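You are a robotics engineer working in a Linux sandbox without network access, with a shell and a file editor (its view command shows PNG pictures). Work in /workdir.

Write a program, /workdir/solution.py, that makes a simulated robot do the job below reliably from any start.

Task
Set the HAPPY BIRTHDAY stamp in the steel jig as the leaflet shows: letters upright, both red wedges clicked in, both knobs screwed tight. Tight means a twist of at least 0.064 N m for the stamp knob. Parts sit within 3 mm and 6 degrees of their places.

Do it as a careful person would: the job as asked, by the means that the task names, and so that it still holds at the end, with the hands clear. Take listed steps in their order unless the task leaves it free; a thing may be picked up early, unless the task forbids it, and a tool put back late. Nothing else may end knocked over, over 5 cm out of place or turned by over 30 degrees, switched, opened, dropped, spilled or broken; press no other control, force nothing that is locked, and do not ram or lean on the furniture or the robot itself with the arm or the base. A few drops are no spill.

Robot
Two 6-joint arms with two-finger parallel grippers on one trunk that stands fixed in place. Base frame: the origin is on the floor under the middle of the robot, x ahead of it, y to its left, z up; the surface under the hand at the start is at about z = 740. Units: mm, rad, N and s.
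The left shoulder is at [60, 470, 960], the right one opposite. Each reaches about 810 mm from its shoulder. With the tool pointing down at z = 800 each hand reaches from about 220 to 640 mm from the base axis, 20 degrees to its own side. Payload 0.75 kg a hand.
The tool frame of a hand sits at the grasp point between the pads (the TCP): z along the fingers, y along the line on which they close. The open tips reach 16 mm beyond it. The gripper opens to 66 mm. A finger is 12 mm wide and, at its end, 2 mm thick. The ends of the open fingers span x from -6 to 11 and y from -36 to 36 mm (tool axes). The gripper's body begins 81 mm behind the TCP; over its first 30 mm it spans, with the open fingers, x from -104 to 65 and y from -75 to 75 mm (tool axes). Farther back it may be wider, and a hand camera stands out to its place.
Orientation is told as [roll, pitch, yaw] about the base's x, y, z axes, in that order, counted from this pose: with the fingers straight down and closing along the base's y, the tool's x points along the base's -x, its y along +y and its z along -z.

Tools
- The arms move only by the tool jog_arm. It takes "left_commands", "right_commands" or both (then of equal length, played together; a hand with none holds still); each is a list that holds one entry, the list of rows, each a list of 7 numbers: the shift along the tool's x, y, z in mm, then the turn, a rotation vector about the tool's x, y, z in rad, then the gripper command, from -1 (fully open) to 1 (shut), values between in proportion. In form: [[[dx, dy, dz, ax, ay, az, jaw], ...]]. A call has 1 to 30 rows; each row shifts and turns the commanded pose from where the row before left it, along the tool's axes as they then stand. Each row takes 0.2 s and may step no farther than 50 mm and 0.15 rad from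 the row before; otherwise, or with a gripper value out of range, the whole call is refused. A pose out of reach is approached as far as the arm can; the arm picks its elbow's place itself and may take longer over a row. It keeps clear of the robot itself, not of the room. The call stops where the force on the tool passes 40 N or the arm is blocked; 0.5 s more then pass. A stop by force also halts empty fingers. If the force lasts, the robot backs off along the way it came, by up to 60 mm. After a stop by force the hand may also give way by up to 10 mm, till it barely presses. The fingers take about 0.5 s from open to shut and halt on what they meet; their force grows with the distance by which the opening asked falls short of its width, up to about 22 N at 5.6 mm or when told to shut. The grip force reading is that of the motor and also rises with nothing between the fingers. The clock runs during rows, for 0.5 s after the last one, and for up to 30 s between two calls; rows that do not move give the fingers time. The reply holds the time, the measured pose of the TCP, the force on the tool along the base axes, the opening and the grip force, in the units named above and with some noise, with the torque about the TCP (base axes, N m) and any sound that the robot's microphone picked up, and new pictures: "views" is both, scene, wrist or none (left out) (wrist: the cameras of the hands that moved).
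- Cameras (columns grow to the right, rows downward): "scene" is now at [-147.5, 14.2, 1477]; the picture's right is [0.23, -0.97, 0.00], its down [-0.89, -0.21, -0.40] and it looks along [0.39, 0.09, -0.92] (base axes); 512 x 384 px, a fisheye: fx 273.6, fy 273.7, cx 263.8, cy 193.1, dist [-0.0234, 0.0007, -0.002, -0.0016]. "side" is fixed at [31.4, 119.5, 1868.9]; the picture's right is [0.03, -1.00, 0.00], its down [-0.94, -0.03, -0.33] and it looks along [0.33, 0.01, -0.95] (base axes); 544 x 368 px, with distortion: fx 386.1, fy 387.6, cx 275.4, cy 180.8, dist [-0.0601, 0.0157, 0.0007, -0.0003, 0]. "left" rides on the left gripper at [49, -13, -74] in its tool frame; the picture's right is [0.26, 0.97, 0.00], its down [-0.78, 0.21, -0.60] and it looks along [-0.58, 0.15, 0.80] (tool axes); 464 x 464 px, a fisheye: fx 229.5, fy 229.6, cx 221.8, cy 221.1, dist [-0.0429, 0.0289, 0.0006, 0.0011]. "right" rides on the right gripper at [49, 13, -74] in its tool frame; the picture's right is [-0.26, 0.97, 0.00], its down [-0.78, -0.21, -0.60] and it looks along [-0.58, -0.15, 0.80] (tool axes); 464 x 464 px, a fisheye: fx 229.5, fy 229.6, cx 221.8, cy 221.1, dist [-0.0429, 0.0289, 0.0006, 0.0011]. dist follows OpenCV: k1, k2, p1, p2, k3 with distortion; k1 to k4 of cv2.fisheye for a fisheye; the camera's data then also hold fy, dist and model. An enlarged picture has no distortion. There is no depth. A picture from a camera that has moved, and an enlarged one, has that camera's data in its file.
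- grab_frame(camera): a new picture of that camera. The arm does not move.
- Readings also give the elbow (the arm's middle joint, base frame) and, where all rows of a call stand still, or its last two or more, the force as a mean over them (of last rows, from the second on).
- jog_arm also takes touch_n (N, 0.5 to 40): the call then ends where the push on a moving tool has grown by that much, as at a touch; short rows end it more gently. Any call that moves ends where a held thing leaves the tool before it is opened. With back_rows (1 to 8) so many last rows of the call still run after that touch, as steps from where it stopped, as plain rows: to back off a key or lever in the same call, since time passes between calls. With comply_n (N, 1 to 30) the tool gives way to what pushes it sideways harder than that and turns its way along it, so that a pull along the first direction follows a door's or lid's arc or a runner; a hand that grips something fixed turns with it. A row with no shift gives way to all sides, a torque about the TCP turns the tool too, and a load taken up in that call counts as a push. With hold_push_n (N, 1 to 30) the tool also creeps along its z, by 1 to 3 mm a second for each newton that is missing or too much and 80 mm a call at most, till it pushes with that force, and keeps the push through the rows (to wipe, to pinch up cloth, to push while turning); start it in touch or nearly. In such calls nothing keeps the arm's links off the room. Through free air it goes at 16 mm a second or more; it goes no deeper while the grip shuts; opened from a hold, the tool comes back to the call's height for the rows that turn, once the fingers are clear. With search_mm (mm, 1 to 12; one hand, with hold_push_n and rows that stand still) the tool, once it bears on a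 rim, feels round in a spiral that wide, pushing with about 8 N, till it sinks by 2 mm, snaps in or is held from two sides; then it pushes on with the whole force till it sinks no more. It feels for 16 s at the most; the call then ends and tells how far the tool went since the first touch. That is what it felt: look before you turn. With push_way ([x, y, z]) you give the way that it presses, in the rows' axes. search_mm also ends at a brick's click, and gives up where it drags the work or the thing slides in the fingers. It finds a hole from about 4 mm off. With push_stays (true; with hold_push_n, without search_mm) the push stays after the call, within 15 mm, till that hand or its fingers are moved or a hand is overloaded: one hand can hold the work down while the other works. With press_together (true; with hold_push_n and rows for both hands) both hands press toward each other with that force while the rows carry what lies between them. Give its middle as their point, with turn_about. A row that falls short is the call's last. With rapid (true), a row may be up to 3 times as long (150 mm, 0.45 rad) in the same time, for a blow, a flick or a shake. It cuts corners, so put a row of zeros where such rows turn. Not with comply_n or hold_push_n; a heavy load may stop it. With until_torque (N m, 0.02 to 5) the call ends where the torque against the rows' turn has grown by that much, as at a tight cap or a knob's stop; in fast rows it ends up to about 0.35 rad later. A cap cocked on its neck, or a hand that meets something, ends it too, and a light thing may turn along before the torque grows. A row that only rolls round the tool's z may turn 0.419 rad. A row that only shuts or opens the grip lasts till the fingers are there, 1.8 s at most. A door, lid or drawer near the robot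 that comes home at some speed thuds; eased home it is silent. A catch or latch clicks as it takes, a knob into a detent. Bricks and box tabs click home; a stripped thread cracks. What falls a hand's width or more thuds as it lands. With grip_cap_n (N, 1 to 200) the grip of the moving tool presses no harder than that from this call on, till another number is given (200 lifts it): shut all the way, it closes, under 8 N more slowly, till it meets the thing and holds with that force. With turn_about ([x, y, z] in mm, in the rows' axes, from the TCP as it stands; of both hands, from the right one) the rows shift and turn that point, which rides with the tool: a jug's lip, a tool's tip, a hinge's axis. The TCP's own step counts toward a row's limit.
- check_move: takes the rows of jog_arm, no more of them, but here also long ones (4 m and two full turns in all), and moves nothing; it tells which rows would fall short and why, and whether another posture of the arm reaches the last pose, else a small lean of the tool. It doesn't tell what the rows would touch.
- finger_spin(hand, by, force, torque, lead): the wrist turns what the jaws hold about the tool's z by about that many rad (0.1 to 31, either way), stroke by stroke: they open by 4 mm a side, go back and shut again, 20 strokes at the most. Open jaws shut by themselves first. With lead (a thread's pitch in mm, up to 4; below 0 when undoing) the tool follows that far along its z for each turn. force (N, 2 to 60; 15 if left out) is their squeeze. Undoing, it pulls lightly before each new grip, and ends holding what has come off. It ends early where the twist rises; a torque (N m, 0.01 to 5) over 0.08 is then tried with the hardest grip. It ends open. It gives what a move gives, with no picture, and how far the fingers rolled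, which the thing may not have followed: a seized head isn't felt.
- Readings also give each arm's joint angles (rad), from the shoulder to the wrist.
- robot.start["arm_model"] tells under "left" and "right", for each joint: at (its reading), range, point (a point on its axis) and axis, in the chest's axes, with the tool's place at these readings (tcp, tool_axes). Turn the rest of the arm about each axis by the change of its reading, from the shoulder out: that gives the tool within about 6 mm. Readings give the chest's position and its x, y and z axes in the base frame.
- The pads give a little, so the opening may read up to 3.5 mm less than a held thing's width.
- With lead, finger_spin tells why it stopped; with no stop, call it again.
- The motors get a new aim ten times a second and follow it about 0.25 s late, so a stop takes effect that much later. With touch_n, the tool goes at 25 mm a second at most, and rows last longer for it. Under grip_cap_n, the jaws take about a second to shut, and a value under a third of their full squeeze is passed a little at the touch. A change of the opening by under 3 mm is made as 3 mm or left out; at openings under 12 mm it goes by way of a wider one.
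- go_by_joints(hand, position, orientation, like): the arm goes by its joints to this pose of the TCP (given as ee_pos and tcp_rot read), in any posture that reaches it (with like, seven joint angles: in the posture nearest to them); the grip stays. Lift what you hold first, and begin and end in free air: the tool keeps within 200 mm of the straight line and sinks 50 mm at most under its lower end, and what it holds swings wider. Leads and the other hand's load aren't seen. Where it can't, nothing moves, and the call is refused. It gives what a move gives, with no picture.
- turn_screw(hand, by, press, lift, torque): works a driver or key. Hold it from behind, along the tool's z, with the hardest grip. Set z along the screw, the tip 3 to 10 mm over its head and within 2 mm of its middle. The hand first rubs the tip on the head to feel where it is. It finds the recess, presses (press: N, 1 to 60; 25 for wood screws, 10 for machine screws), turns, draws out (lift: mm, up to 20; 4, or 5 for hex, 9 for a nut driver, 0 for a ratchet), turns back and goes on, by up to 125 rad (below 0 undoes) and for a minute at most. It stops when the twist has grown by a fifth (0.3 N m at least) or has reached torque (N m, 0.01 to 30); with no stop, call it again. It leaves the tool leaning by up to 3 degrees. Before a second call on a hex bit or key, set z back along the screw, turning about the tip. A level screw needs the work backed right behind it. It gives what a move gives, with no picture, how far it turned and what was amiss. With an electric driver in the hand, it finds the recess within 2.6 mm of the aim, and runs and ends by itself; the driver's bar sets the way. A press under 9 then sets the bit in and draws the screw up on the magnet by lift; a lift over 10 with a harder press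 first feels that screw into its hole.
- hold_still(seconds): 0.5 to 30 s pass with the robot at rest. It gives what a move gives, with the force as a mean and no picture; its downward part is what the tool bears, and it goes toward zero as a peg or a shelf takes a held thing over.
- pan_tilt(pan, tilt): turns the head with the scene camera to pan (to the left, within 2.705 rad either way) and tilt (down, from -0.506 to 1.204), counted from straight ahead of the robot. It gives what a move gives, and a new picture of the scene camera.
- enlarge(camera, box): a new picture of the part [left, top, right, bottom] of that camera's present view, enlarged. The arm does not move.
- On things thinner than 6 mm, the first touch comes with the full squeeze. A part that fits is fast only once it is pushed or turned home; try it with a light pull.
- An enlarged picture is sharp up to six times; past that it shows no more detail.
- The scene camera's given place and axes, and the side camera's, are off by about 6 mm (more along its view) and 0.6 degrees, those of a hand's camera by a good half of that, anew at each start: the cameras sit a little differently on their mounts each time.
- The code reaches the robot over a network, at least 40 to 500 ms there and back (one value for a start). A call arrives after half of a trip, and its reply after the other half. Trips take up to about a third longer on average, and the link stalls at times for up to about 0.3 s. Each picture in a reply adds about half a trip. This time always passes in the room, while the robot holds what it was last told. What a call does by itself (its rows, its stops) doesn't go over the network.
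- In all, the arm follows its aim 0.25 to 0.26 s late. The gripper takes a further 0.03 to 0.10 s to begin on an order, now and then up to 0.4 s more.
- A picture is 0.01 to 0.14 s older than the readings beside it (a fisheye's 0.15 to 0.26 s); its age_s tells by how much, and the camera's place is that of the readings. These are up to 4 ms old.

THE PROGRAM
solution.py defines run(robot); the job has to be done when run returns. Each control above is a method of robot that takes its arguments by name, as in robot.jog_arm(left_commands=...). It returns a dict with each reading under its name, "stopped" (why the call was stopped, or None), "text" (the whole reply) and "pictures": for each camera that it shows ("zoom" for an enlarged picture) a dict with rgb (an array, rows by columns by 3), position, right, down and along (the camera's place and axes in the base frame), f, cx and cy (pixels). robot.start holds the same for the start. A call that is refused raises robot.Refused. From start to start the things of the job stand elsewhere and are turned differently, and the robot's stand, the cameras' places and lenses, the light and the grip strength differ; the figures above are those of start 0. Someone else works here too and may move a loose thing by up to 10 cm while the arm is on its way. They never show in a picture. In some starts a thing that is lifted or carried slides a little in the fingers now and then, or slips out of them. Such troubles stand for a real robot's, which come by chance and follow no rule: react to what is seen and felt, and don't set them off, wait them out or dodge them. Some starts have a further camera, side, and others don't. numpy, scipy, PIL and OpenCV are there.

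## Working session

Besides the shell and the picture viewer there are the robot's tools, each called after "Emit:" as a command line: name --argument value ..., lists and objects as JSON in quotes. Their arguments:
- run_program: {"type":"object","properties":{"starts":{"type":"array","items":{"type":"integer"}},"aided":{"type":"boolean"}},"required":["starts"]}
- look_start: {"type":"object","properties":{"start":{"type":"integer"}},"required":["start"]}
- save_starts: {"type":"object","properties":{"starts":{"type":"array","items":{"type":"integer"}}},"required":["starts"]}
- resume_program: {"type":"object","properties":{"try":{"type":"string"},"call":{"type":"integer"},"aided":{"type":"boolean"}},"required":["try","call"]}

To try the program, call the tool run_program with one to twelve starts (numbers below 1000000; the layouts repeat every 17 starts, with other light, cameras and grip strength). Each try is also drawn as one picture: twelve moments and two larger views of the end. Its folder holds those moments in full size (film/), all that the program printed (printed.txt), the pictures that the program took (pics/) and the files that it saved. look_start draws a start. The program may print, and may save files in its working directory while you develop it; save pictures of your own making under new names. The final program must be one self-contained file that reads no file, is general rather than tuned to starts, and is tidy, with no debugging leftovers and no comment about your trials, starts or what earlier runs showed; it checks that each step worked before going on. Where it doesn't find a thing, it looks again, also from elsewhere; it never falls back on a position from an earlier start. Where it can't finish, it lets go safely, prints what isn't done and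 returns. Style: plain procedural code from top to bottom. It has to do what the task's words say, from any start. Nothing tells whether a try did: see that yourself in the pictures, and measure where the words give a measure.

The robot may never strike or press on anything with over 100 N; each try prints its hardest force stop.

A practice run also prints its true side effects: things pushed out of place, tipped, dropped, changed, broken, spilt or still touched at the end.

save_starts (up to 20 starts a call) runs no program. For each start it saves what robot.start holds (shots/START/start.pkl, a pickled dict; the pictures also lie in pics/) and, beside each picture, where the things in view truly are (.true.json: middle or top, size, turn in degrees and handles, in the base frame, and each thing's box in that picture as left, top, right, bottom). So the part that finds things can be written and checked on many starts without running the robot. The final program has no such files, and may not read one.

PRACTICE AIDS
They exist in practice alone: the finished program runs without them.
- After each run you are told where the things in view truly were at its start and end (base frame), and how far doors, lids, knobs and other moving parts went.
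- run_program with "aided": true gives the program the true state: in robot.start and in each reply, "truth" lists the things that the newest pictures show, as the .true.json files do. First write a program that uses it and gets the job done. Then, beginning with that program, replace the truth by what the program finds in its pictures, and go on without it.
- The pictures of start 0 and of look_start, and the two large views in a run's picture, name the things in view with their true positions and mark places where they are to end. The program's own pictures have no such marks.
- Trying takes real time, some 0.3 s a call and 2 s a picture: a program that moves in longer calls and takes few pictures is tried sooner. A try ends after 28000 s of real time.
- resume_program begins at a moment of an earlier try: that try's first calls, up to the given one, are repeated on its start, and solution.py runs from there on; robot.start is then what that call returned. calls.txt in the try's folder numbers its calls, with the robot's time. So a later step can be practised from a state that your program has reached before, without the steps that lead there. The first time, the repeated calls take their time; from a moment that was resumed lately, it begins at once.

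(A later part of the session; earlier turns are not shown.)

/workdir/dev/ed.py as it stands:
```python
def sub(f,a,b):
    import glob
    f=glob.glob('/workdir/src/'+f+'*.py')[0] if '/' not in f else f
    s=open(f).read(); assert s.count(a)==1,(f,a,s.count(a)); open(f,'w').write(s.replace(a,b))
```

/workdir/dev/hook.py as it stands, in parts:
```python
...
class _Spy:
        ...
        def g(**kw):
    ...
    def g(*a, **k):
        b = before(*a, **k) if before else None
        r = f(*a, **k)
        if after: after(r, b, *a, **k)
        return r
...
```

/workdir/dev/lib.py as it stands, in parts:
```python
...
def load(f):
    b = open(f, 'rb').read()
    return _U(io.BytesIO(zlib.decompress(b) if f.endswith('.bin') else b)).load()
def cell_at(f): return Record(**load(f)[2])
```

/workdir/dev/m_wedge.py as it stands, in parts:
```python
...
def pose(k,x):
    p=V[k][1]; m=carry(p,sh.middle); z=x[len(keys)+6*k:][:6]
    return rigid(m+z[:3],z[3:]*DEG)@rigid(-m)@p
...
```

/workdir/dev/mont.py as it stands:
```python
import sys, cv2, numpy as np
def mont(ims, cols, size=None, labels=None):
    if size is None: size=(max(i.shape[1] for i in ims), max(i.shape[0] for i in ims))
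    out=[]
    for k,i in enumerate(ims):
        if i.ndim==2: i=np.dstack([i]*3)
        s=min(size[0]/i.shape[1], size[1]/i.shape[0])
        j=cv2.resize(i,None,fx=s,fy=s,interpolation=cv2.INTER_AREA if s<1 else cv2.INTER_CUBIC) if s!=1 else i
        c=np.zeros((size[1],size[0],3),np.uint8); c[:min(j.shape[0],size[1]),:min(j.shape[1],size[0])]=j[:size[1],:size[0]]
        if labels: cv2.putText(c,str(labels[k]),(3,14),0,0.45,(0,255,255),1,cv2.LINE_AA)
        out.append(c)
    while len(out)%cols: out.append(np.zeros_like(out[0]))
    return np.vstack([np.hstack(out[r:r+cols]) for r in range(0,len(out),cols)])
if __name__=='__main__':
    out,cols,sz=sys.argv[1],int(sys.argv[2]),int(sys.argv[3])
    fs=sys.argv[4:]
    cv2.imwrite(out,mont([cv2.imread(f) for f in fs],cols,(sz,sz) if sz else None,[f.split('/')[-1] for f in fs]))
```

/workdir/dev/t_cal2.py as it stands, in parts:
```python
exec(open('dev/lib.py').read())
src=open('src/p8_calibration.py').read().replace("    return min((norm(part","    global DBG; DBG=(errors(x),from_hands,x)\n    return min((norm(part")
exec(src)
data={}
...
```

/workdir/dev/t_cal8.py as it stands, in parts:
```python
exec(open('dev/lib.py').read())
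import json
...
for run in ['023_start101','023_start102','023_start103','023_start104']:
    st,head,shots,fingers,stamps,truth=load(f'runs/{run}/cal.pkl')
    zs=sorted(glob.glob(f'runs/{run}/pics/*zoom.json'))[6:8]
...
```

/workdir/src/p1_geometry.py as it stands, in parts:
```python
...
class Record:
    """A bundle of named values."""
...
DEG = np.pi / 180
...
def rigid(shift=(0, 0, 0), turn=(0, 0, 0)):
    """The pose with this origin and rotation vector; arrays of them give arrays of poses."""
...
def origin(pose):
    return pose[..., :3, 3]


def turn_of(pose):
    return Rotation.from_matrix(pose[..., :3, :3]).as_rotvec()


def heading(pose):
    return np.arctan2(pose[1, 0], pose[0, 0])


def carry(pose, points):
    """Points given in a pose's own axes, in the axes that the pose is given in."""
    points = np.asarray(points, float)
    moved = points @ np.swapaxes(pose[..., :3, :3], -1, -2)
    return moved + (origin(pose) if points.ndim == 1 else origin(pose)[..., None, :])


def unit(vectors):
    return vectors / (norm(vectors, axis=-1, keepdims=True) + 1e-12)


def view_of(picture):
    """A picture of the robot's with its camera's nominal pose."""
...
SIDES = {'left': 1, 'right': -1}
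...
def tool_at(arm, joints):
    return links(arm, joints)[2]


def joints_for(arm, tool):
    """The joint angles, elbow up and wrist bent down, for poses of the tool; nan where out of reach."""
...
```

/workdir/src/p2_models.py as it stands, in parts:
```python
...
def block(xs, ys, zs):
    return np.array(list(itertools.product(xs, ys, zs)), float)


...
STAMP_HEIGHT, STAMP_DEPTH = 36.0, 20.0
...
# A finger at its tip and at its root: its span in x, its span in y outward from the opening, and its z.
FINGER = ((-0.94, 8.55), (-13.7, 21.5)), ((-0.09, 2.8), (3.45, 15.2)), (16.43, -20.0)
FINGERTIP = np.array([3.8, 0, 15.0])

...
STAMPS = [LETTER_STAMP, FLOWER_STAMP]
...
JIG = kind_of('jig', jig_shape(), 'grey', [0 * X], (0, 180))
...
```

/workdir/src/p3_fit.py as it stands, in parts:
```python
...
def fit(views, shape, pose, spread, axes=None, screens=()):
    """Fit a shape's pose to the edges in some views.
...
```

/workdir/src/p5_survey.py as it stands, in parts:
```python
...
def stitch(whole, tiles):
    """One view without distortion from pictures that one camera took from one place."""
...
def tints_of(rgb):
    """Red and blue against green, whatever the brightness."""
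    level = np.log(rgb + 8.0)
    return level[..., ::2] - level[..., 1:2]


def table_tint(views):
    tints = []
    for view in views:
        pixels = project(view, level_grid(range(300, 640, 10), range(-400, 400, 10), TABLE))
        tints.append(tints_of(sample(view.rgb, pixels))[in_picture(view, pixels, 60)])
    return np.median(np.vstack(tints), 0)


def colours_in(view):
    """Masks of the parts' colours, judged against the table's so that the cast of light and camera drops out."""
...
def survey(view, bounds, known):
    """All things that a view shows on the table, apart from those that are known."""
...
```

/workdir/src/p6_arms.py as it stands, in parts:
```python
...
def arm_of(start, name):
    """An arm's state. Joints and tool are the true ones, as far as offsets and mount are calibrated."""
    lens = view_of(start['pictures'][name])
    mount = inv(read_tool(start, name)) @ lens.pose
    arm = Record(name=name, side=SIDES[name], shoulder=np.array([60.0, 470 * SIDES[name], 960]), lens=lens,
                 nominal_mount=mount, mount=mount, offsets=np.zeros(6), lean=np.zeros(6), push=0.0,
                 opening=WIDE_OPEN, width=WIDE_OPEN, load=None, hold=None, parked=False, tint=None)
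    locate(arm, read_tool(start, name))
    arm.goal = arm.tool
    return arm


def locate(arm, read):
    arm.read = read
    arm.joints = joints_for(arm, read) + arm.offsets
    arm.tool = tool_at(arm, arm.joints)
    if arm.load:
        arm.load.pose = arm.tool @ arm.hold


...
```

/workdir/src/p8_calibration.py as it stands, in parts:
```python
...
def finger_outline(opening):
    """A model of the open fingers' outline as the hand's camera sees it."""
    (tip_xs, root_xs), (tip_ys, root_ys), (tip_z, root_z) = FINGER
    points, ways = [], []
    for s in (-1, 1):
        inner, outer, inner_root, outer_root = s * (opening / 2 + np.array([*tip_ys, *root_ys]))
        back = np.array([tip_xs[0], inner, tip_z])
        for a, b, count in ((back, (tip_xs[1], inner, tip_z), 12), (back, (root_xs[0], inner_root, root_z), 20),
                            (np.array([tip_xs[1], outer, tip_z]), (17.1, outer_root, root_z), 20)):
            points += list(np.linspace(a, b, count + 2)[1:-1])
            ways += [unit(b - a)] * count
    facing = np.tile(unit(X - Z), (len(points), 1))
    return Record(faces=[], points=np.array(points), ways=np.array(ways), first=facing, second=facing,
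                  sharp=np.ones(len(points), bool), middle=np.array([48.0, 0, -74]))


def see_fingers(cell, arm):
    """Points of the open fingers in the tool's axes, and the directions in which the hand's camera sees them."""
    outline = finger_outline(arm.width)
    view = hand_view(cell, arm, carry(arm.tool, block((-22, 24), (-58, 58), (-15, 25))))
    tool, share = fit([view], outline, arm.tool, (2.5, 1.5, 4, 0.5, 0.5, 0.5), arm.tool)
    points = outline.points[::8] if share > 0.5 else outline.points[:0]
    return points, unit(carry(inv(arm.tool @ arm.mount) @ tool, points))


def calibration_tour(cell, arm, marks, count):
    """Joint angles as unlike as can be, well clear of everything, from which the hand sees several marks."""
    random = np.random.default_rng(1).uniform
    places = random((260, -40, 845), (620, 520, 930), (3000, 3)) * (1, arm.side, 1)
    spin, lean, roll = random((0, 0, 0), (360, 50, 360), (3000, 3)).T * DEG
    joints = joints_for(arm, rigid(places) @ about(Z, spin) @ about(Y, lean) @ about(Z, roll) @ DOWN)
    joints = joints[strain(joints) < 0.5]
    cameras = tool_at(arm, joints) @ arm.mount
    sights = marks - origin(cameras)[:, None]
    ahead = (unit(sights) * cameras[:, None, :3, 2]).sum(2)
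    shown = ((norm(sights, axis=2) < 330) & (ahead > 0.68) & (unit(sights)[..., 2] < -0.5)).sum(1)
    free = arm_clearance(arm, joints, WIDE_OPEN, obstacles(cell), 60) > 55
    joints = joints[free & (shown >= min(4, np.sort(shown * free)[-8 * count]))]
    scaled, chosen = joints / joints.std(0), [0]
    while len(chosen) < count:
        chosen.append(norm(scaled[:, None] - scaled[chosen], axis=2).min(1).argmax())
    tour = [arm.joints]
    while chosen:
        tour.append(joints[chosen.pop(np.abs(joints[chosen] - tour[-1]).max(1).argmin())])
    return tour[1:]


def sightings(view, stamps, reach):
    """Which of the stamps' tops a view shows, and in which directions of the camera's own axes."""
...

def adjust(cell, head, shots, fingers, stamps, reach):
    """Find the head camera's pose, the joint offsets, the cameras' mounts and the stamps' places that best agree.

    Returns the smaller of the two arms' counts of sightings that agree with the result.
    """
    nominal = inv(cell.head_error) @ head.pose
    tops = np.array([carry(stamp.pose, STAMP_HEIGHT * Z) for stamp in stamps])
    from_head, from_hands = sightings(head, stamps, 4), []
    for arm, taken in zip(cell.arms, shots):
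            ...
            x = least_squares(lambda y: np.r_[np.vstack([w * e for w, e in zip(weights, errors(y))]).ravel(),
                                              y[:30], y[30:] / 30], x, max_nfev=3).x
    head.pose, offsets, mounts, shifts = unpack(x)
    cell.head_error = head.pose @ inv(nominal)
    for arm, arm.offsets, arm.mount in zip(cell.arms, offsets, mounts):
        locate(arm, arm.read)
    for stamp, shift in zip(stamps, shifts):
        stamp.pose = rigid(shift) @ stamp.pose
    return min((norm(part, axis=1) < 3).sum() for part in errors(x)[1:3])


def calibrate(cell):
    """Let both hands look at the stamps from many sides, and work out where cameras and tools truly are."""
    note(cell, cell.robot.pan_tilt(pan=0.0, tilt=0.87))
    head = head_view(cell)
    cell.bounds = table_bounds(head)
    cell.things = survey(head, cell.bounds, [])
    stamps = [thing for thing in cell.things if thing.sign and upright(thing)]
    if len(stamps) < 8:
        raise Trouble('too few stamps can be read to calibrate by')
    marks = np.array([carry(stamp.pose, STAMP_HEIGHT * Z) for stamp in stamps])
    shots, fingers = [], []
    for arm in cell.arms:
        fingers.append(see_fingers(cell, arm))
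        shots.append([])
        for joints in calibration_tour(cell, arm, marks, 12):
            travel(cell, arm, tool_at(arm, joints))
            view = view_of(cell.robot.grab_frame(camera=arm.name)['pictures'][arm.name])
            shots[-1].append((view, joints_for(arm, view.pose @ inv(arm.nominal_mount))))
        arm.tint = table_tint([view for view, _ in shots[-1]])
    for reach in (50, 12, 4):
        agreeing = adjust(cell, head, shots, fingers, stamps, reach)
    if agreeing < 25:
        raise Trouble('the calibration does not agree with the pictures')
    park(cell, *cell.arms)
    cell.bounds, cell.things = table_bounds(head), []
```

```bash
cd /workdir; cp -r src /tmp/src_v2; cat > /tmp/e2.py <<'E'
exec(open('dev/ed.py').read())
s=open('src/p8_calibration.py').read()
a=s.index('def see_fingers'); b=s.index('def calibration_tour')
s=s[:a]+'''def finger_sightings(arm, shots):
    """Points of the open fingers in the tool's axes, and the directions in which the hand's camera sees them."""
    outline = finger_outline(arm.width)
    views = [Record(**{**vars(view), 'pose': arm.mount}) for view, _ in shots]
    tool, share = fit(views, outline, np.eye(4), (3, 1.5, 1.5, 0.3, 0.3, 0.3), arm.mount)
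    points = outline.points[::8] if share > 0.5 else outline.points[:0]
    return points, unit(carry(inv(arm.mount) @ tool, points))


'''+s[b:]
a=s.index('def adjust'); b=s.index('def calibrate')
s=s[:a]+'''HEAD_SPREAD = np.array([7, 7, 9, 0.012, 0.012, 0.012])
ARM_SPREAD = np.array([0.015] * 3 + [0.05] * 3 + [3, 3, 6] + [0.008] * 3 + [3, 1.5, 0.7])


def adjust(cell, head, shots, fingers, stamps, reach):
    """Find the head camera's pose, the arms' errors and the stamps' places that best agree with the pictures.

    An arm's errors are its joint offsets, its camera's pose on the mount and the shift of its shoulder.
    Returns the smaller of the two arms' counts of sightings that agree with the result.
    """
    nominal = inv(cell.head_error) @ head.pose
    tops = np.array([carry(stamp.pose, STAMP_HEIGHT * Z) for stamp in stamps])
    from_head, from_hands = sightings(head, stamps, 4), []
    for arm, taken in zip(cell.arms, shots):
        rows = []
        for shot, (view, joints) in enumerate(taken):
            view.pose = tool_at(arm, joints + arm.offsets) @ arm.mount
            rows += [(shot, number, *way) for number, way in zip(*sightings(view, stamps, reach))]
        rows = np.reshape(rows, (-1, 5))
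        from_hands.append((np.array([joints for _, joints in taken]), *rows[:, :2].T.astype(int), rows[:, 2:]))

    def unpack(x):
        arms = [Record(offsets=values[:6], mount=arm.nominal_mount @ rigid(values[6:9], values[9:12]),
                       shoulder=arm.nominal_shoulder + values[12:])
                for arm, values in zip(cell.arms, x[6:36].reshape(2, -1) * ARM_SPREAD)]
        shifts = np.c_[30 * x[36:].reshape(-1, 2), np.zeros(len(stamps))]
        return nominal @ rigid(*(x[:6] * HEAD_SPREAD).reshape(2, 3)), arms, shifts

    def errors(x):
        camera, arms, shifts = unpack(x)
        parts = [(unit(carry(inv(camera), (tops + shifts)[from_head[0]])) - from_head[1]) / 0.0004]
        for arm, (joints, shot, number, ways) in zip(arms, from_hands):
            back = inv(tool_at(arm, joints + arm.offsets) @ arm.mount)[shot]
            parts.append((unit(carry(back, (tops + shifts)[number, None])[:, 0]) - ways) / 0.0015)
        return parts + [(unit(carry(inv(arm.mount), points)) - ways) / 0.001 for arm, (points, ways) in zip(arms, fingers)]

    x = np.zeros(36 + 2 * len(stamps))
    for scale in (30, 8, 3, 1.5):
        for _ in range(2):
            weights = [1 / np.hypot(1, norm(part, axis=1, keepdims=True) / scale) for part in errors(x)]
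            x = least_squares(lambda y: np.r_[np.vstack([w * e for w, e in zip(weights, errors(y))]).ravel(), y],
                              x, max_nfev=3).x
    head.pose, arms, shifts = unpack(x)
    cell.head_error = head.pose @ inv(nominal)
    for arm, found in zip(cell.arms, arms):
        vars(arm).update(vars(found))
        locate(arm, arm.read)
    for stamp, shift in zip(stamps, shifts):
        stamp.pose = rigid(shift) @ stamp.pose
    return min((norm(part, axis=1) < 3).sum() for part in errors(x)[1:3])


'''+s[b:]
open('src/p8_calibration.py','w').write(s)
sub('p8', """    shots, fingers = [], []
    for arm in cell.arms:
        fingers.append(see_fingers(cell, arm))
""", """    shots = []
    for arm in cell.arms:
""")
sub('p8', "joints_for(arm, view.pose @ inv(arm.nominal_mount))))", "read_joints(arm, view.pose @ inv(arm.nominal_mount))))")
sub('p8', """    for reach in (50, 12, 4):
        agreeing = adjust(cell, head, shots, fingers, stamps, reach)
""", """    adjust(cell, head, shots, [], stamps, 50)
    for reach in (12, 4):
        fingers = [finger_sightings(arm, taken) for arm, taken in zip(cell.arms, shots)]
        agreeing = adjust(cell, head, shots, fingers, stamps, reach)
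""")
sub('p6', """    arm = Record(name=name, side=SIDES[name], shoulder=np.array([60.0, 470 * SIDES[name], 960]), lens=lens,
                 nominal_mount=mount, mount=mount, offsets=np.zeros(6), lean=np.zeros(6), push=0.0,
""", """    shoulder = np.array([60.0, 470 * SIDES[name], 960])
    arm = Record(name=name, side=SIDES[name], lens=lens, nominal_shoulder=shoulder, shoulder=shoulder,
                 nominal_mount=mount, mount=mount, offsets=np.zeros(6), lean=np.zeros(6), push=0.0,
""")
sub('p6', "Joints and tool are the true ones, as far as offsets and mount are calibrated.", "Joints and tool are the true ones, as far as its errors are calibrated.")
sub('p6', """def locate(arm, read):
    arm.read = read
    arm.joints = joints_for(arm, read) + arm.offsets
""", """def read_joints(arm, read):
    return joints_for(Record(shoulder=arm.nominal_shoulder), read)


def locate(arm, read):
    arm.read = read
    arm.joints = read_joints(arm, read) + arm.offsets
""")
sub('p2', "FINGER = ((-0.94, 8.55), (-13.7, 21.5)), ((-0.09, 2.8), (3.45, 15.2)), (16.43, -20.0)\nFINGERTIP = np.array([3.8, 0, 15.0])", "FINGER = ((-1.94, 7.55), (-14.7, 20.5)), ((-0.09, 2.8), (3.45, 15.2)), (16.23, -20.2)\nFINGERTIP = np.array([2.8, 0, 14.8])")
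sub('p8', "(17.1, outer_root, root_z)", "(16.1, outer_root, root_z)")
E
python3 /tmp/e2.py
cat > dev/t_cal.py <<'E'
exec(open('dev/lib.py').read())
import json
src=open('src/p8_calibration.py').read().replace("    return min((norm(part","    global DBG; DBG=(errors(x),from_hands,x)\n    return min((norm(part")
exec(src)
for run in sys.argv[1:]:
    st,head,shots,fingers,stamps,truth=load(f'runs/{run}/cal.pkl'); cell=Record(**st)
    for arm in cell.arms: arm.nominal_shoulder=arm.shoulder
    for reach in (50,12,4):
        t0=time.time(); fingers=[finger_sightings(a,t) for a,t in zip(cell.arms,shots)] if reach<50 else []
        n=adjust(cell,head,shots,fingers,stamps,reach); E,H,x=DBG
        print(run,reach,'%.1fs'%(time.time()-t0),n,[(len(p),float(np.median(norm(p,axis=1)).round(2)),int((norm(p,axis=1)>3).sum())) for p in E])
    print('  head',x[:6]); print(x[6:36].reshape(2,-1)*ARM_SPREAD/np.array([DEG]*6+[1]*3+[DEG]*3+[1]*3))
    for a,t in zip(cell.arms,shots):
        views=[Record(**{**vars(v),'pose':a.mount}) for v,_ in t]; p,sh=fit(views,finger_outline(a.width),np.eye(4),(1,1,1,.3,.3,.3),a.mount); print('  finger share %.2f'%sh,origin(p),turn_of(p)/DEG)
    f=glob.glob(f'shots/{run.split("start")[1]}/pics/*.true.json')
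    if f:
        T=[t for g in f for t in json.load(open(g))['things'] if 'frame' not in t['name']]; C=np.array([t['centre'][:2] for t in T])
        things=survey(head,cell.bounds,[]); c=np.array([origin(t.pose)[:2] for t in things if t.kind in STAMPS]); d=norm(c[:,None]-C,axis=2); ok=d.min(1)<15
        A=c[ok]@(1,1j); B=C[d.argmin(1)][ok]@(1,1j); k=np.vdot(A-A.mean(),B-B.mean())/np.vdot(A-A.mean(),A-A.mean())
        J=[t for t in things if t.kind is JIG][0]; r=k/abs(k)
        print('  scale %.4f rot %.2f'%(abs(k),np.angle(k)/DEG),'rms',np.abs((A-A.mean())*r+B.mean()-B).std().round(2),'jig',np.round((origin(J.pose)[:2]@(1,1j)-A.mean())*r+B.mean(),1),'%.2f'%(heading(J.pose)/DEG+np.angle(k)/DEG),J.pose[2,3])
E
python3 dev/t_cal.py 023_start101 023_start102 023_start103 023_start104
```

```text
023_start101 50 1.8s 32 [(18, 0.38, 0), (69, 0.29, 0), (32, 0.61, 0)]
023_start101 12 1.2s 36 [(18, 0.33, 0), (73, 0.77, 1), (36, 0.57, 0), (13, 1.13, 0), (13, 0.32, 0)]
023_start101 4 1.0s 34 [(18, 0.33, 0), (72, 0.74, 1), (34, 0.56, 0), (13, 1.09, 0), (13, 0.29, 0)]
  head [-0.09  0.35 -0.08 -0.45 -0.26 -0.75]
[[ 0.06 -0.05  0.12 -0.09  0.7  -0.39 -2.06  5.16  1.87 -0.1   0.38 -0.38  0.89 -0.45  0.53]
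 [ 0.09 -0.29  0.09  0.01  0.24  0.5  -0.43  0.24 -2.88 -0.07  0.24  0.24 -0.48  0.42 -0.8 ]]
  finger share 0.98 [ 0.01  0.01 -0.03] [-0.11  0.43 -0.04]
  finger share 0.97 [ 0.02 -0.02 -0.04] [-0.09  0.14 -0.05]
  scale 1.0009 rot -0.11 rms 0.25 jig (501.6-82.6j) -89.98 739.9618278544366
023_start102 50 1.8s 49 [(18, 0.37, 0), (51, 0.54, 0), (49, 0.58, 0)]
023_start102 12 1.2s 48 [(18, 0.48, 0), (54, 0.73, 2), (48, 0.63, 0), (13, 0.19, 0), (13, 0.73, 0)]
023_start102 4 1.1s 48 [(18, 0.46, 0), (53, 0.72, 2), (48, 0.62, 0), (13, 0.21, 0), (13, 0.74, 0)]
  head [-0.62 -0.51 -1.05 -0.8   0.68  0.31]
[[-0.43  0.11 -0.37  0.69 -0.69  1.18 -3.58  0.89 -3.53 -0.    0.17 -0.2  -1.36  0.62 -0.68]
 [-0.58 -0.19  0.49  1.26 -0.3   0.55  3.58  4.1   6.54  0.07  0.33 -0.3   1.55 -0.81  1.36]]
  finger share 0.98 [ 0.03  0.03 -0.06] [0.15 0.05 0.09]
  finger share 0.94 [-0.02 -0.01 -0.01] [-0.09  0.45 -0.05]
  scale 0.9990 rot 0.23 rms 0.22 jig (451.6-32.8j) -90.04 740.1453881945151
023_start103 50 1.9s 43 [(18, 0.45, 0), (60, 0.56, 1), (43, 0.84, 0)]
023_start103 12 1.2s 57 [(18, 0.52, 0), (63, 0.78, 0), (59, 0.91, 2), (13, 0.39, 0), (13, 0.3, 0)]
023_start103 4 1.1s 59 [(18, 0.52, 0), (63, 0.7, 0), (61, 0.89, 2), (13, 0.38, 0), (13, 0.27, 0)]
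  head [-0.57  0.08  1.18 -0.14 -0.64 -0.56]
[[-0.2   0.02  0.09  1.45 -1.03 -1.15 -2.56 -2.19 -8.47 -0.15  0.38  0.03  0.23 -0.8   0.38]
 [ 0.25 -0.29 -0.1  -0.09 -1.85  3.41 -0.07 -1.25  1.09 -0.05 -0.23  0.11 -0.91  0.61 -0.87]]
  finger share 0.99 [-0.04 -0.    0.07] [-0.08 -0.17 -0.05]
  finger share 0.96 [ 0.02 -0.   -0.04] [-0.05  0.13 -0.03]
  scale 1.0005 rot -0.23 rms 0.29 jig (451.7-32.8j) -89.98 740.0467475753254
023_start104 50 1.6s 36 [(18, 0.33, 0), (52, 0.67, 0), (36, 0.58, 0)]
023_start104 12 1.2s 40 [(18, 0.31, 0), (58, 0.71, 0), (40, 0.66, 0), (13, 0.47, 0), (13, 0.81, 0)]
023_start104 4 1.1s 40 [(18, 0.3, 0), (58, 0.68, 0), (40, 0.66, 0), (13, 0.48, 0), (13, 0.8, 0)]
  head [ 0.84  0.41 -0.41 -0.26  0.52  0.14]
[[-0.25 -0.04 -0.    0.54  1.76 -2.47  4.07  2.82  5.41 -0.4   0.13 -0.04 -0.04  0.31 -0.52]
 [-0.07  0.27 -0.31  0.2   2.11 -0.45 -0.45  5.05  4.23 -0.33  0.16  0.01  0.72 -0.04  0.69]]
  finger share 0.98 [-0.04  0.03  0.03] [0.03 0.29 0.02]
  finger share 0.98 [-0.04 -0.    0.02] [-0.02  0.51 -0.01]
  scale 1.0000 rot 0.05 rms 0.23 jig (451.5-32.8j) -90.01 740.1150652325829
```

```bash
cd /workdir; cat > /tmp/e2.py <<'E'
exec(open('dev/ed.py').read())
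sub('p8', '''    """Points of the open fingers in the tool's axes, and the directions in which the hand's camera sees them."""
    outline = finger_outline(arm.width)
''', '''    """The open fingers' tips in the tool's axes, and the directions in which the hand's camera sees them."""
''')
sub('p8', '''fit(views, outline, np.eye(4), (3, 1.5, 1.5, 0.3, 0.3, 0.3), arm.mount)
    points = outline.points[::8] if share > 0.5 else outline.points[:0]
''', '''fit(views, finger_outline(arm.width), np.eye(4), (3, 1.5, 1.5, 0.3, 0.3, 0.3), arm.mount)
    points = block(FINGER[0][0], (-arm.width / 2, arm.width / 2), FINGER[2][:1])[:4 * (share > 0.7)]
''')
E
python3 /tmp/e2.py; python3 dev/t_cal.py 023_start101 023_start102 023_start103 023_start104 | grep -v ' 50 \| 12 '
```

```text
023_start101 4 1.1s 34 [(18, 0.32, 0), (73, 0.61, 0), (34, 0.48, 0), (4, 3.56, 2), (4, 0.64, 0)]
  head [-0.07  0.4  -0.09 -0.41 -0.27 -0.75]
[[ 0.08 -0.03  0.11 -0.09  0.7  -0.33 -1.63  5.24  1.56 -0.1   0.32 -0.44  0.92 -0.51  0.52]
 [ 0.08 -0.28  0.08  0.    0.24  0.49 -0.41  0.33 -3.03 -0.05  0.23  0.24 -0.46  0.49 -0.82]]
  finger share 0.99 [ 0.21  0.29 -0.32] [-0.05  0.41 -0.06]
  finger share 0.97 [ 0.06  0.   -0.2 ] [-0.09  0.15 -0.05]
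  scale 1.0007 rot -0.11 rms 0.23 jig (501.6-82.6j) -89.98 739.9540460308823
023_start102 4 1.0s 48 [(18, 0.46, 0), (54, 0.68, 2), (48, 0.59, 0), (4, 0.44, 0), (4, 0.4, 0)]
  head [-0.61 -0.5  -1.06 -0.8   0.67  0.31]
[[-0.43  0.11 -0.36  0.69 -0.68  1.17 -3.59  0.94 -3.63  0.01  0.17 -0.2  -1.35  0.6  -0.72]
 [-0.58 -0.19  0.5   1.26 -0.3   0.52  3.64  4.23  6.58  0.1   0.3  -0.29  1.54 -0.79  1.42]]
  finger share 0.98 [ 0.05  0.01 -0.16] [0.15 0.06 0.1 ]
  finger share 0.94 [-0.1  -0.01 -0.03] [-0.09  0.48 -0.02]
  scale 0.9989 rot 0.23 rms 0.22 jig (451.5-32.9j) -90.04 740.1501846601493
023_start103 4 1.1s 59 [(18, 0.5, 0), (64, 0.6, 0), (61, 0.85, 2), (4, 1.19, 0), (4, 0.84, 0)]
  head [-0.63  0.08  1.18 -0.14 -0.59 -0.56]
[[-0.2  -0.02  0.1   1.45 -1.05 -1.18 -2.29 -2.21 -8.14 -0.13  0.31  0.05  0.19 -0.83  0.4 ]
 [ 0.24 -0.29 -0.1  -0.09 -1.84  3.41 -0.02 -1.22  0.88 -0.05 -0.23  0.1  -0.86  0.62 -0.99]]
  finger share 0.99 [-0.15  0.17  0.36] [-0.05 -0.16 -0.01]
  finger share 0.96 [ 0.1   0.06 -0.23] [-0.04  0.13 -0.04]
  scale 1.0005 rot -0.23 rms 0.3 jig (451.7-32.8j) -89.98 740.0543124951112
023_start104 4 1.1s 40 [(18, 0.31, 0), (58, 0.65, 0), (40, 0.59, 0), (4, 0.45, 0), (4, 0.27, 0)]
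  head [ 0.82  0.41 -0.42 -0.26  0.53  0.14]
[[-0.24 -0.06  0.01  0.54  1.75 -2.46  4.07  2.91  5.55 -0.36  0.13 -0.04 -0.05  0.35 -0.44]
 [-0.07  0.27 -0.31  0.2   2.11 -0.47 -0.41  5.19  4.29 -0.28  0.14  0.02  0.73 -0.08  0.79]]
  finger share 0.98 [-0.14  0.06  0.11] [0.04 0.32 0.02]
  finger share 0.98 [-0.13 -0.    0.02] [-0.02  0.55 -0.  ]
  scale 1.0000 rot 0.05 rms 0.23 jig (451.5-32.8j) -90.00 740.1228767387636
```

```bash
cd /workdir; cat dev/t_moves.py | head -30; cat > /tmp/a.py <<'E'
exec(open('dev/lib.py').read())
for run,los in (('023_start104',(84,131,161)),('023_start102',(254,349))):
    M=load(f'runs/{run}/moves.pkl'); arm=load(f'runs/{run}/cal.pkl')[0]['arms'][1]
    for lo in los:
        print(run)
        for name,call,q0,l0,goal,q1,l1,n,opt,ld in M:
            if lo<=call<lo+6:
                print(call,n,'ask',((goal-q0)*1e3).round(1),'err',((q1-goal)*1e3).round(1),'lean',l0.round(1),l1.round(1),'miss',carry(tool_at(arm,goal),FINGERTIP)-carry(tool_at(arm,q1),FINGERTIP))
        print('   q',goal)
E
python3 /tmp/a.py
```

```text
exec(open('dev/lib.py').read())
M=pickle.load(open(sys.argv[1]+'/moves.pkl','rb'))
S=pickle.load(open('shots/0/start.pkl','rb'))
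arms={n:arm_of(S,n) for n in SIDES}
np.set_printoptions(precision=1)
for name,call,j0,l0,goal,j1,l1,n,opt,load in M:
    if call<int(sys.argv[2]): continue
    a=arms[name]
    print(name[0],call,n,int(load),'want',1e3*(goal-j0),'lean',l1,'err',1e3*(j1-goal),'tip',carry(tool_at(a,j1),FINGERTIP)-carry(tool_at(a,goal),FINGERTIP))
023_start104
84 6 ask [ -1.8  29.2  42.4  -4.1 -77.6   5.3] err [ -1.4   5.1 -13.3   5.2   8.4  -2.8] lean [-0.5  0.5 -0.5 -0.5  0.5  0.5] [-0.5  0.5  0.5 -0.5 -0.5  0.5] miss [-0.69 -1.12 -0.89]
85 2 ask [  1.4   1.1  14.8  -5.2 -16.2   2.8] err [-0.1  0.   2.4 -2.5  1.   7. ] lean [-0.5  0.5  0.5 -0.5 -0.5  0.5] [ 0.5  0.5  0.5 -0.5 -0.5  0.5] miss [0.21 1.1  0.71]
86 2 ask [ 0.1 -0.  -2.4  2.5 -1.  -7. ] err [ 0.1 -0.3  3.9  1.4 -3.9 -1. ] lean [ 0.5  0.5  0.5 -0.5 -0.5  0.5] [ 0.5  0.5 -0.5  0.3 -0.5 -0.5] miss [0.44 0.02 0.92]
87 2 ask [-0.1  0.3 -3.9 -1.4  3.9  1. ] err [ 0.8  0.5  3.8 -0.3 -5.9  0.3] lean [ 0.5  0.5 -0.5  0.3 -0.5 -0.5] [ 0.4  0.5 -0.5 -0.1  0.5 -0.2] miss [ 0.3  -0.28  1.33]
88 2 ask [-0.8 -0.5 -3.8  0.3  5.9 -0.3] err [ -0.2  -1.  -10.6   0.6  12.   -0. ] lean [ 0.4  0.5 -0.5 -0.1  0.5 -0.2] [-0.4  0.  -0.5 -0.   0.5 -0.3] miss [-0.55 -0.66 -3.58]
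89 2 ask [  0.2   1.   10.6  -0.6 -12.    0. ] err [ 0.3  2.1  5.7 -0.2 -9.5 -0.1] lean [-0.4  0.  -0.5 -0.   0.5 -0.3] [-0.2  0.5  0.5 -0.2 -0.5 -0.3] miss [0.2  0.02 2.84]
   q [ 0.83  0.94  0.88 -0.    1.31  2.4 ]
023_start104
131 4 ask [ -5.6  -1.1  20.9  19.1 -42.3 -16.6] err [ 0.2 -4.8  5.7  1.2 -6.6 -7.1] lean [-0.5 -0.5 -0.5 -0.4  0.5  0.4] [-0.5  0.5  0.5  0.5 -0.5 -0.5] miss [-0.09 -0.65 -1.17]
132 2 ask [-0.2 11.2 -4.2 -1.1 -1.3  7. ] err [-0.4 -0.4 -4.7  1.8  3.4  8. ] lean [-0.5  0.5  0.5  0.5 -0.5 -0.5] [-0.5  0.5 -0.5  0.1 -0.5  0.5] miss [-0.48 -0.71 -1.58]
133 2 ask [ 0.4  0.4  4.7 -1.8 -3.4 -8. ] err [-0.7  2.7  3.4 -6.5 -1.7  1.6] lean [-0.5  0.5 -0.5  0.1 -0.5  0.5] [-0.1  0.5  0.5 -0.5 -0.5 -0.5] miss [-0.4   2.05  2.52]
134 2 ask [ 0.7 -2.7 -3.4  6.5  1.7 -1.6] err [ -0.4   0.6 -14.2   8.1  14.   -8.2] lean [-0.1  0.5  0.5 -0.5 -0.5 -0.5] [ 0.5 -0.5 -0.5  0.5  0.1 -0.5] miss [ 0.17 -1.95 -3.71]
135 2 ask [  0.4  -0.6  14.2  -8.1 -14.    8.2] err [ 2.3  1.2 -5.2 -8.8  2.7  9.6] lean [ 0.5 -0.5 -0.5  0.5  0.1 -0.5] [ 0.5 -0.5  0.5 -0.5 -0.5  0.5] miss [-0.9  -0.27 -0.76]
136 2 ask [-2.3 -1.2  5.2  8.8 -2.7 -9.6] err [  0.7  -0.5  11.4   6.5 -11.9  -4.9] lean [ 0.5 -0.5  0.5 -0.5 -0.5  0.5] [-0.5 -0.5  0.5  0.5 -0.5 -0.5] miss [ 1.9  -0.46  2.91]
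   q [ 0.83  0.94  0.88 -0.    1.31  2.4 ]
023_start104
161 3 ask [ -2.   24.3   0.2   5.8 -22.4  -3.2] err [ 1.3  1.6 -0.5 -1.1  9.   3.8] lean [-0.5  0.5 -0.3 -0.5 -0.5 -0.5] [-0.5  0.5 -0.2  0.5 -0.5 -0.5] miss [1.56 1.39 0.52]
162 2 ask [-1.3 -1.6  0.5  1.1 -9.  -3.8] err [  0.2   1.8  -0.8   3.  -10.   -3. ] lean [-0.5  0.5 -0.2  0.5 -0.5 -0.5] [-0.5 -0.5  0.1  0.5 -0.5 -0.5] miss [-0.87 -1.98  0.59]
163 2 ask [-0.2 -1.8  0.8 -3.  10.   3. ] err [ 0.1 -3.5  3.7 -6.3  0.6  8.6] lean [-0.5 -0.5  0.1  0.5 -0.5 -0.5] [-0.5 -0.5  0.5 -0.5  0.5  0.5] miss [-0.08  1.32 -0.71]
164 2 ask [-0.1  3.5 -3.7  6.3 -0.6 -8.6] err [-1.8 -0.5  5.4  9.1 -2.5 -7.7] lean [-0.5 -0.5  0.5 -0.5  0.5  0.5] [-0.5  0.5 -0.5  0.5  0.3 -0.5] miss [1.52 0.98 0.9 ]
165 2 ask [ 1.8  0.5 -5.4 -9.1  2.5  7.7] err [-1.7  1.5 -2.4 -1.7 -1.1  1.4] lean [-0.5  0.5 -0.5  0.5  0.3 -0.5] [ 0.5  0.5 -0.5 -0.5  0.5  0.5] miss [-1.35 -0.16  0.12]
   q [ 0.83  0.94  0.88 -0.    1.31  2.4 ]
023_start102
254 6 ask [ -1.2  23.7  45.4  26.5 -82.3 -17.6] err [ 0.  -0.6  5.3  2.9 -4.7 -2.9] lean [ 0.5  0.5 -0.5 -0.5  0.5  0.5] [-0.5  0.5  0.5  0.5 -0.5 -0.5] miss [ 0.78 -0.01  1.13]
255 2 ask [-0.   7.  -3.8 -2.7 -3.2  2.3] err [-1.5  1.7  1.8  0.9  0.6  1.5] lean [-0.5  0.5  0.5  0.5 -0.5 -0.5] [-0.5  0.5 -0.5 -0.4 -0.5  0.3] miss [0.25 1.18 1.52]
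256 2 ask [ 1.5 -1.7 -1.8 -0.9 -0.6 -1.5] err [ -0.5  -3.    8.1  -4.1 -11.5  -0.4] lean [-0.5  0.5 -0.5 -0.4 -0.5  0.3] [ 0.5 -0.5 -0.5 -0.5 -0.5 -0.2] miss [-1.15  0.46  0.56]
257 2 ask [ 0.5  3.  -8.1  4.1 11.5  0.4] err [ 1.1 -3.   0.4  4.8  7.6 -1.2] lean [ 0.5 -0.5 -0.5 -0.5 -0.5 -0.2] [ 0.5  0.5 -0.5  0.5  0.5 -0.1] miss [ 1.96 -0.29 -1.59]
258 2 ask [-1.1  3.  -0.4 -4.8 -7.6  1.2] err [  1.2   5.2 -10.   -2.3  -3.8   3.9] lean [ 0.5  0.5 -0.5  0.5  0.5 -0.1] [-0.5  0.5 -0.5 -0.5 -0.5  0.3] miss [-1.88 -2.28 -0.02]
259 2 ask [-1.2 -5.2 10.   2.3  3.8 -3.9] err [-1.3  1.4  0.7 -0.9  7.5  6.3] lean [-0.5  0.5 -0.5 -0.5 -0.5  0.3] [-0.5 -0.5  0.5  0.3  0.5 -0.5] miss [0.82 2.14 1.12]
   q [ 0.83  0.98  0.81  0.02  1.3  -0.72]
023_start102
349 5 ask [ -2.4  29.7  17.5  14.1 -64.5   0.4] err [ 0.6  5.  -4.2 -7.3  1.5 -2.1] lean [ 0.5  0.5 -0.5  0.5  0.5  0.5] [-0.5  0.5  0.5  0.4 -0.5  0.5] miss [-0.84  0.89  1.62]
350 2 ask [-0.6  0.8  6.1  7.2 -9.3  2.6] err [-1.4 -0.5 -6.   2.5  1.5 -0.8] lean [-0.5  0.5  0.5  0.4 -0.5  0.5] [-0.5  0.5  0.5  0.5 -0.5  0.5] miss [-1.16 -0.89 -1.94]
351 2 ask [ 1.4  0.5  6.  -2.5 -1.5  0.8] err [  1.1   0.6  12.9  -3.6 -11.5   5.2] lean [-0.5  0.5  0.5  0.5 -0.5  0.5] [ 0.5  0.5  0.5 -0.3 -0.5  0.5] miss [0.8  1.08 4.08]
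352 2 ask [ -1.1  -0.6 -12.9   3.6  11.5  -5.2] err [-3.  -0.1  6.4  4.7  4.2 -1. ] lean [ 0.5  0.5  0.5 -0.3 -0.5  0.5] [-0.5 -0.1 -0.5  0.5  0.5 -0.5] miss [1.29 2.53 1.74]
353 2 ask [ 3.   0.1 -6.4 -4.7 -4.2  1. ] err [-1.7 -0.7  5.5  1.5 -9.2 -3.1] lean [-0.5 -0.1 -0.5  0.5  0.5 -0.5] [ 0.5 -0.1 -0.5 -0.5 -0.5 -0.2] miss [-0.83  0.04  1.26]
354 2 ask [ 1.7  0.7 -5.5 -1.5  9.2  3.1] err [  0.5  -0.7 -17.6  -3.1  10.8  -0.1] lean [ 0.5 -0.1 -0.5 -0.5 -0.5 -0.2] [ 0.5  0.5 -0.5 -0.5  0.5  0.5] miss [-2.17 -1.76 -5.49]
   q [ 0.83  0.98  0.81  0.02  1.3  -0.72]
```

```bash
cd /workdir; python3 - <<'E'
import cv2,glob,numpy as np
a=cv2.imread(glob.glob('runs/023_start103/v0130_*survey.jpg')[0]); print(a.shape)
L=[cv2.resize(cv2.imread(f),(450,450)) for f in sorted(glob.glob('runs/023_start103/v013[2-9]_*survey.jpg'))]
cv2.imwrite('m.png',np.vstack([a,np.hstack(L[:4])]))
E
```

```text
(900, 1800, 3)
```

View /workdir/m.png

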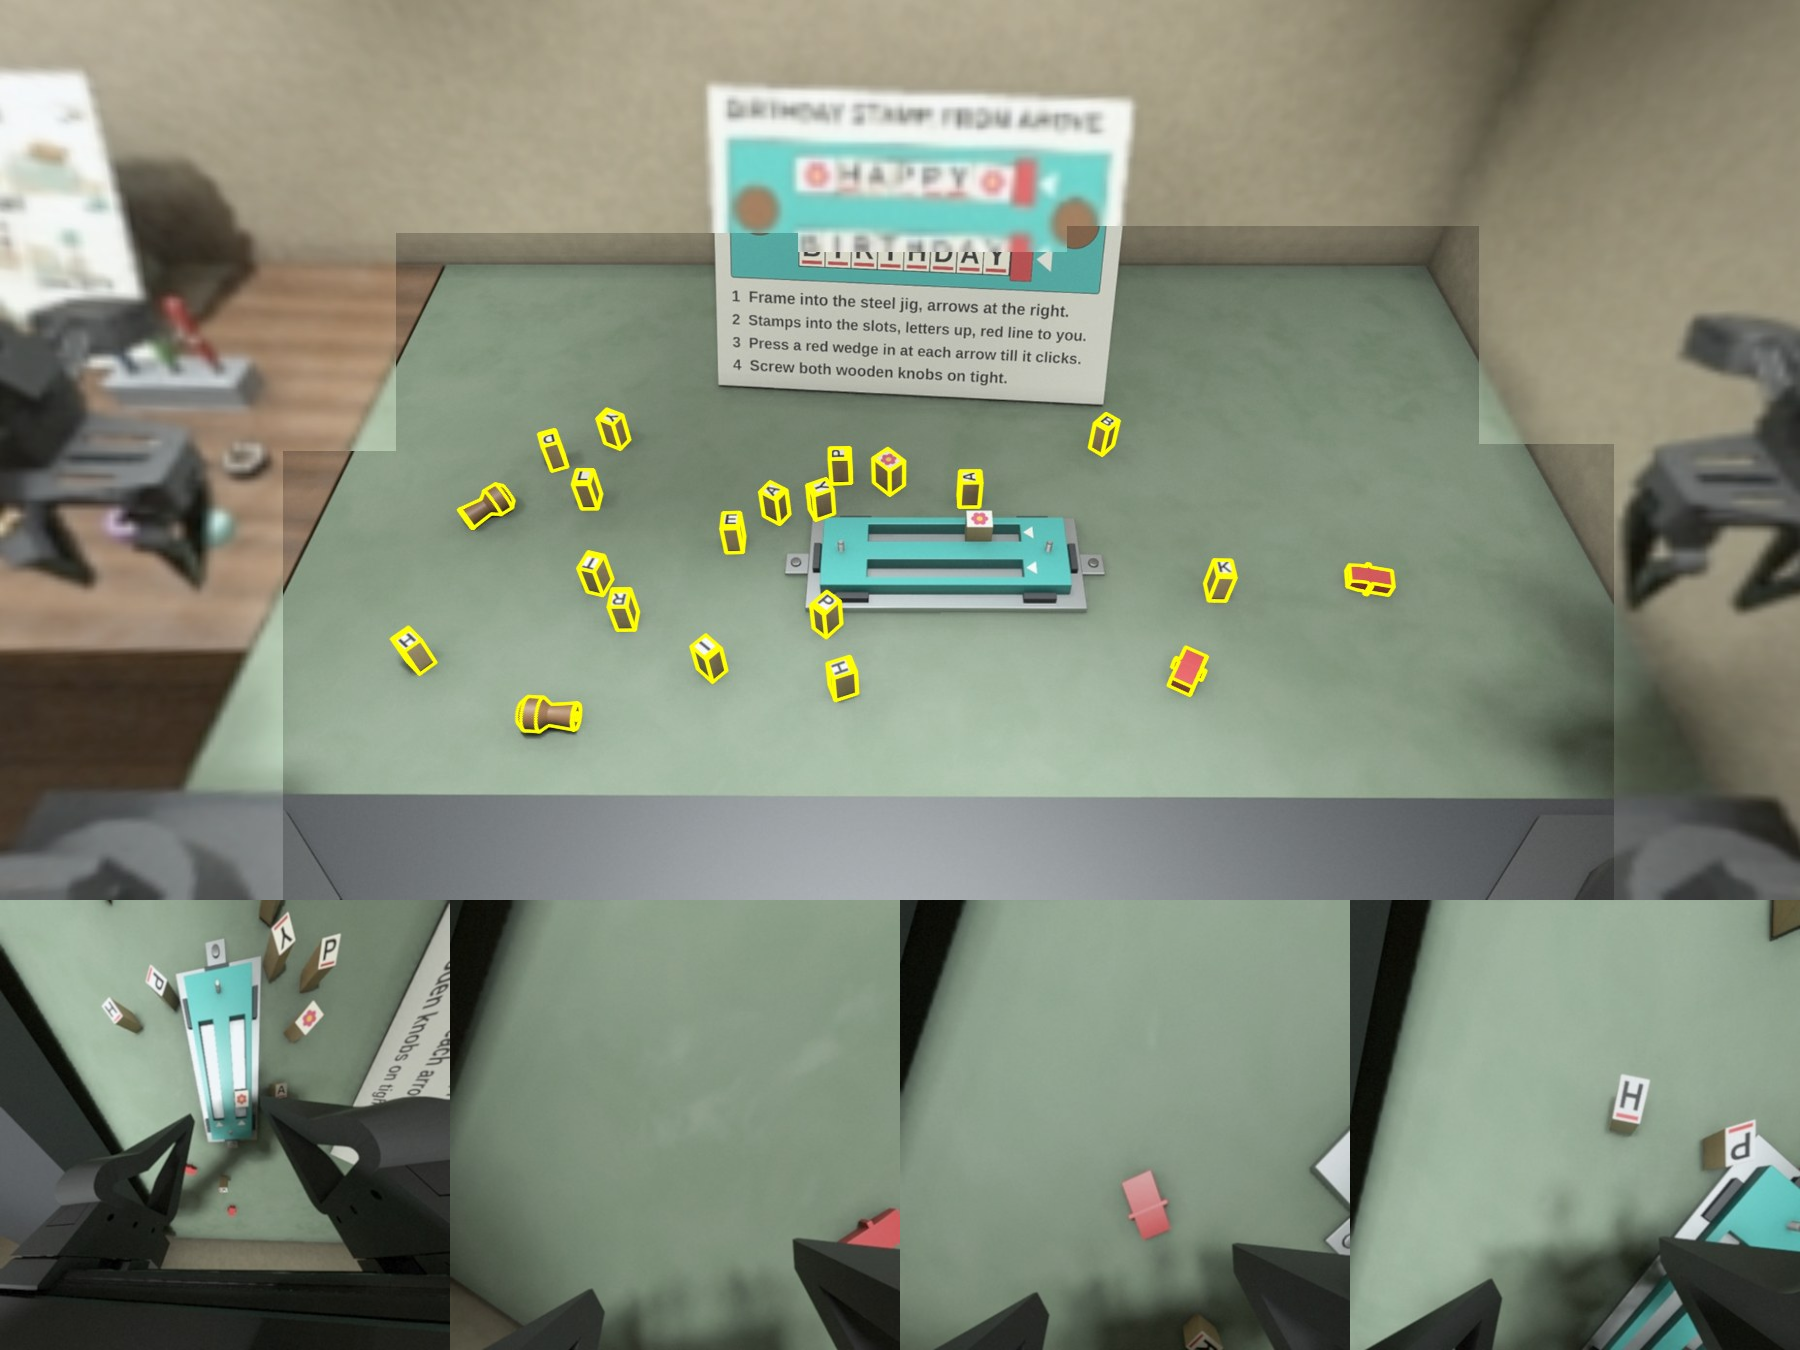

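```bash
cd /workdir; cat > dev/hv.py <<'E'
import json
from PIL import Image
def pic(f):
    j=json.load(open(f[:-4]+'.json')); j['rgb']=np.array(Image.open(f).convert('RGB')); return view_of(j)
def head_views(run,head_error=np.eye(4)):
    fs=sorted(glob.glob(f'runs/{run}/pics/*.png'),key=lambda f:(int(f.split('/')[-1].split('_')[0]),f)); out=[]
    for k,f in enumerate(fs):
        if f.endswith('scene.png') and len(fs)>k+6 and all(g.endswith('zoom.png') for g in fs[k+1:k+7]):
            out.append((f,fs[k+1:k+7]))
    return out
def make_head(item,head_error):
    v=stitch(pic(item[0]),[pic(g) for g in item[1]]); v.pose=head_error@v.pose; v.tint=table_tint([v]); return v
E
cat > /tmp/a.py <<'E'
exec(open('dev/lib.py').read()); exec(open('dev/hv.py').read())
cell=cell_at('runs/023_start103/ck0098_04.bin')
H=head_views('023_start103'); print([h[0] for h in H])
v=make_head(H[-1],cell.head_error); c=colours_in(v)
t=tints_of(cv2.GaussianBlur(v.rgb.astype(np.float32),(0,0),1))-v.tint
print(v.tint, v.rgb[533,980],t[533,980],v.rgb[495,970],t[495,970],v.rgb[680,848],t[680,848])
im=v.rgb[...,::-1].copy(); m=im.copy()
for k,col in dict(tan=(0,255,255),brown=(0,100,255),red=(0,0,255),teal=(255,200,0),grey=(128,128,128),table=(0,90,0)).items(): m[c[k]]=col
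cv2.imwrite('m.png',cv2.resize(np.vstack([im[430:720,700:1250],m[430:720,700:1250]]),None,fx=2.4,fy=2.4))
E
python3 /tmp/a.py
```

```text
['runs/023_start103/pics/005_scene.png', 'runs/023_start103/pics/088_scene.png', 'runs/023_start103/pics/153_scene.png']
[-0.15 -0.19] [82 79 53] [ 0.18 -0.17] [71 60 38] [ 0.3 -0.2] [87 77 49] [ 0.25 -0.22]
```

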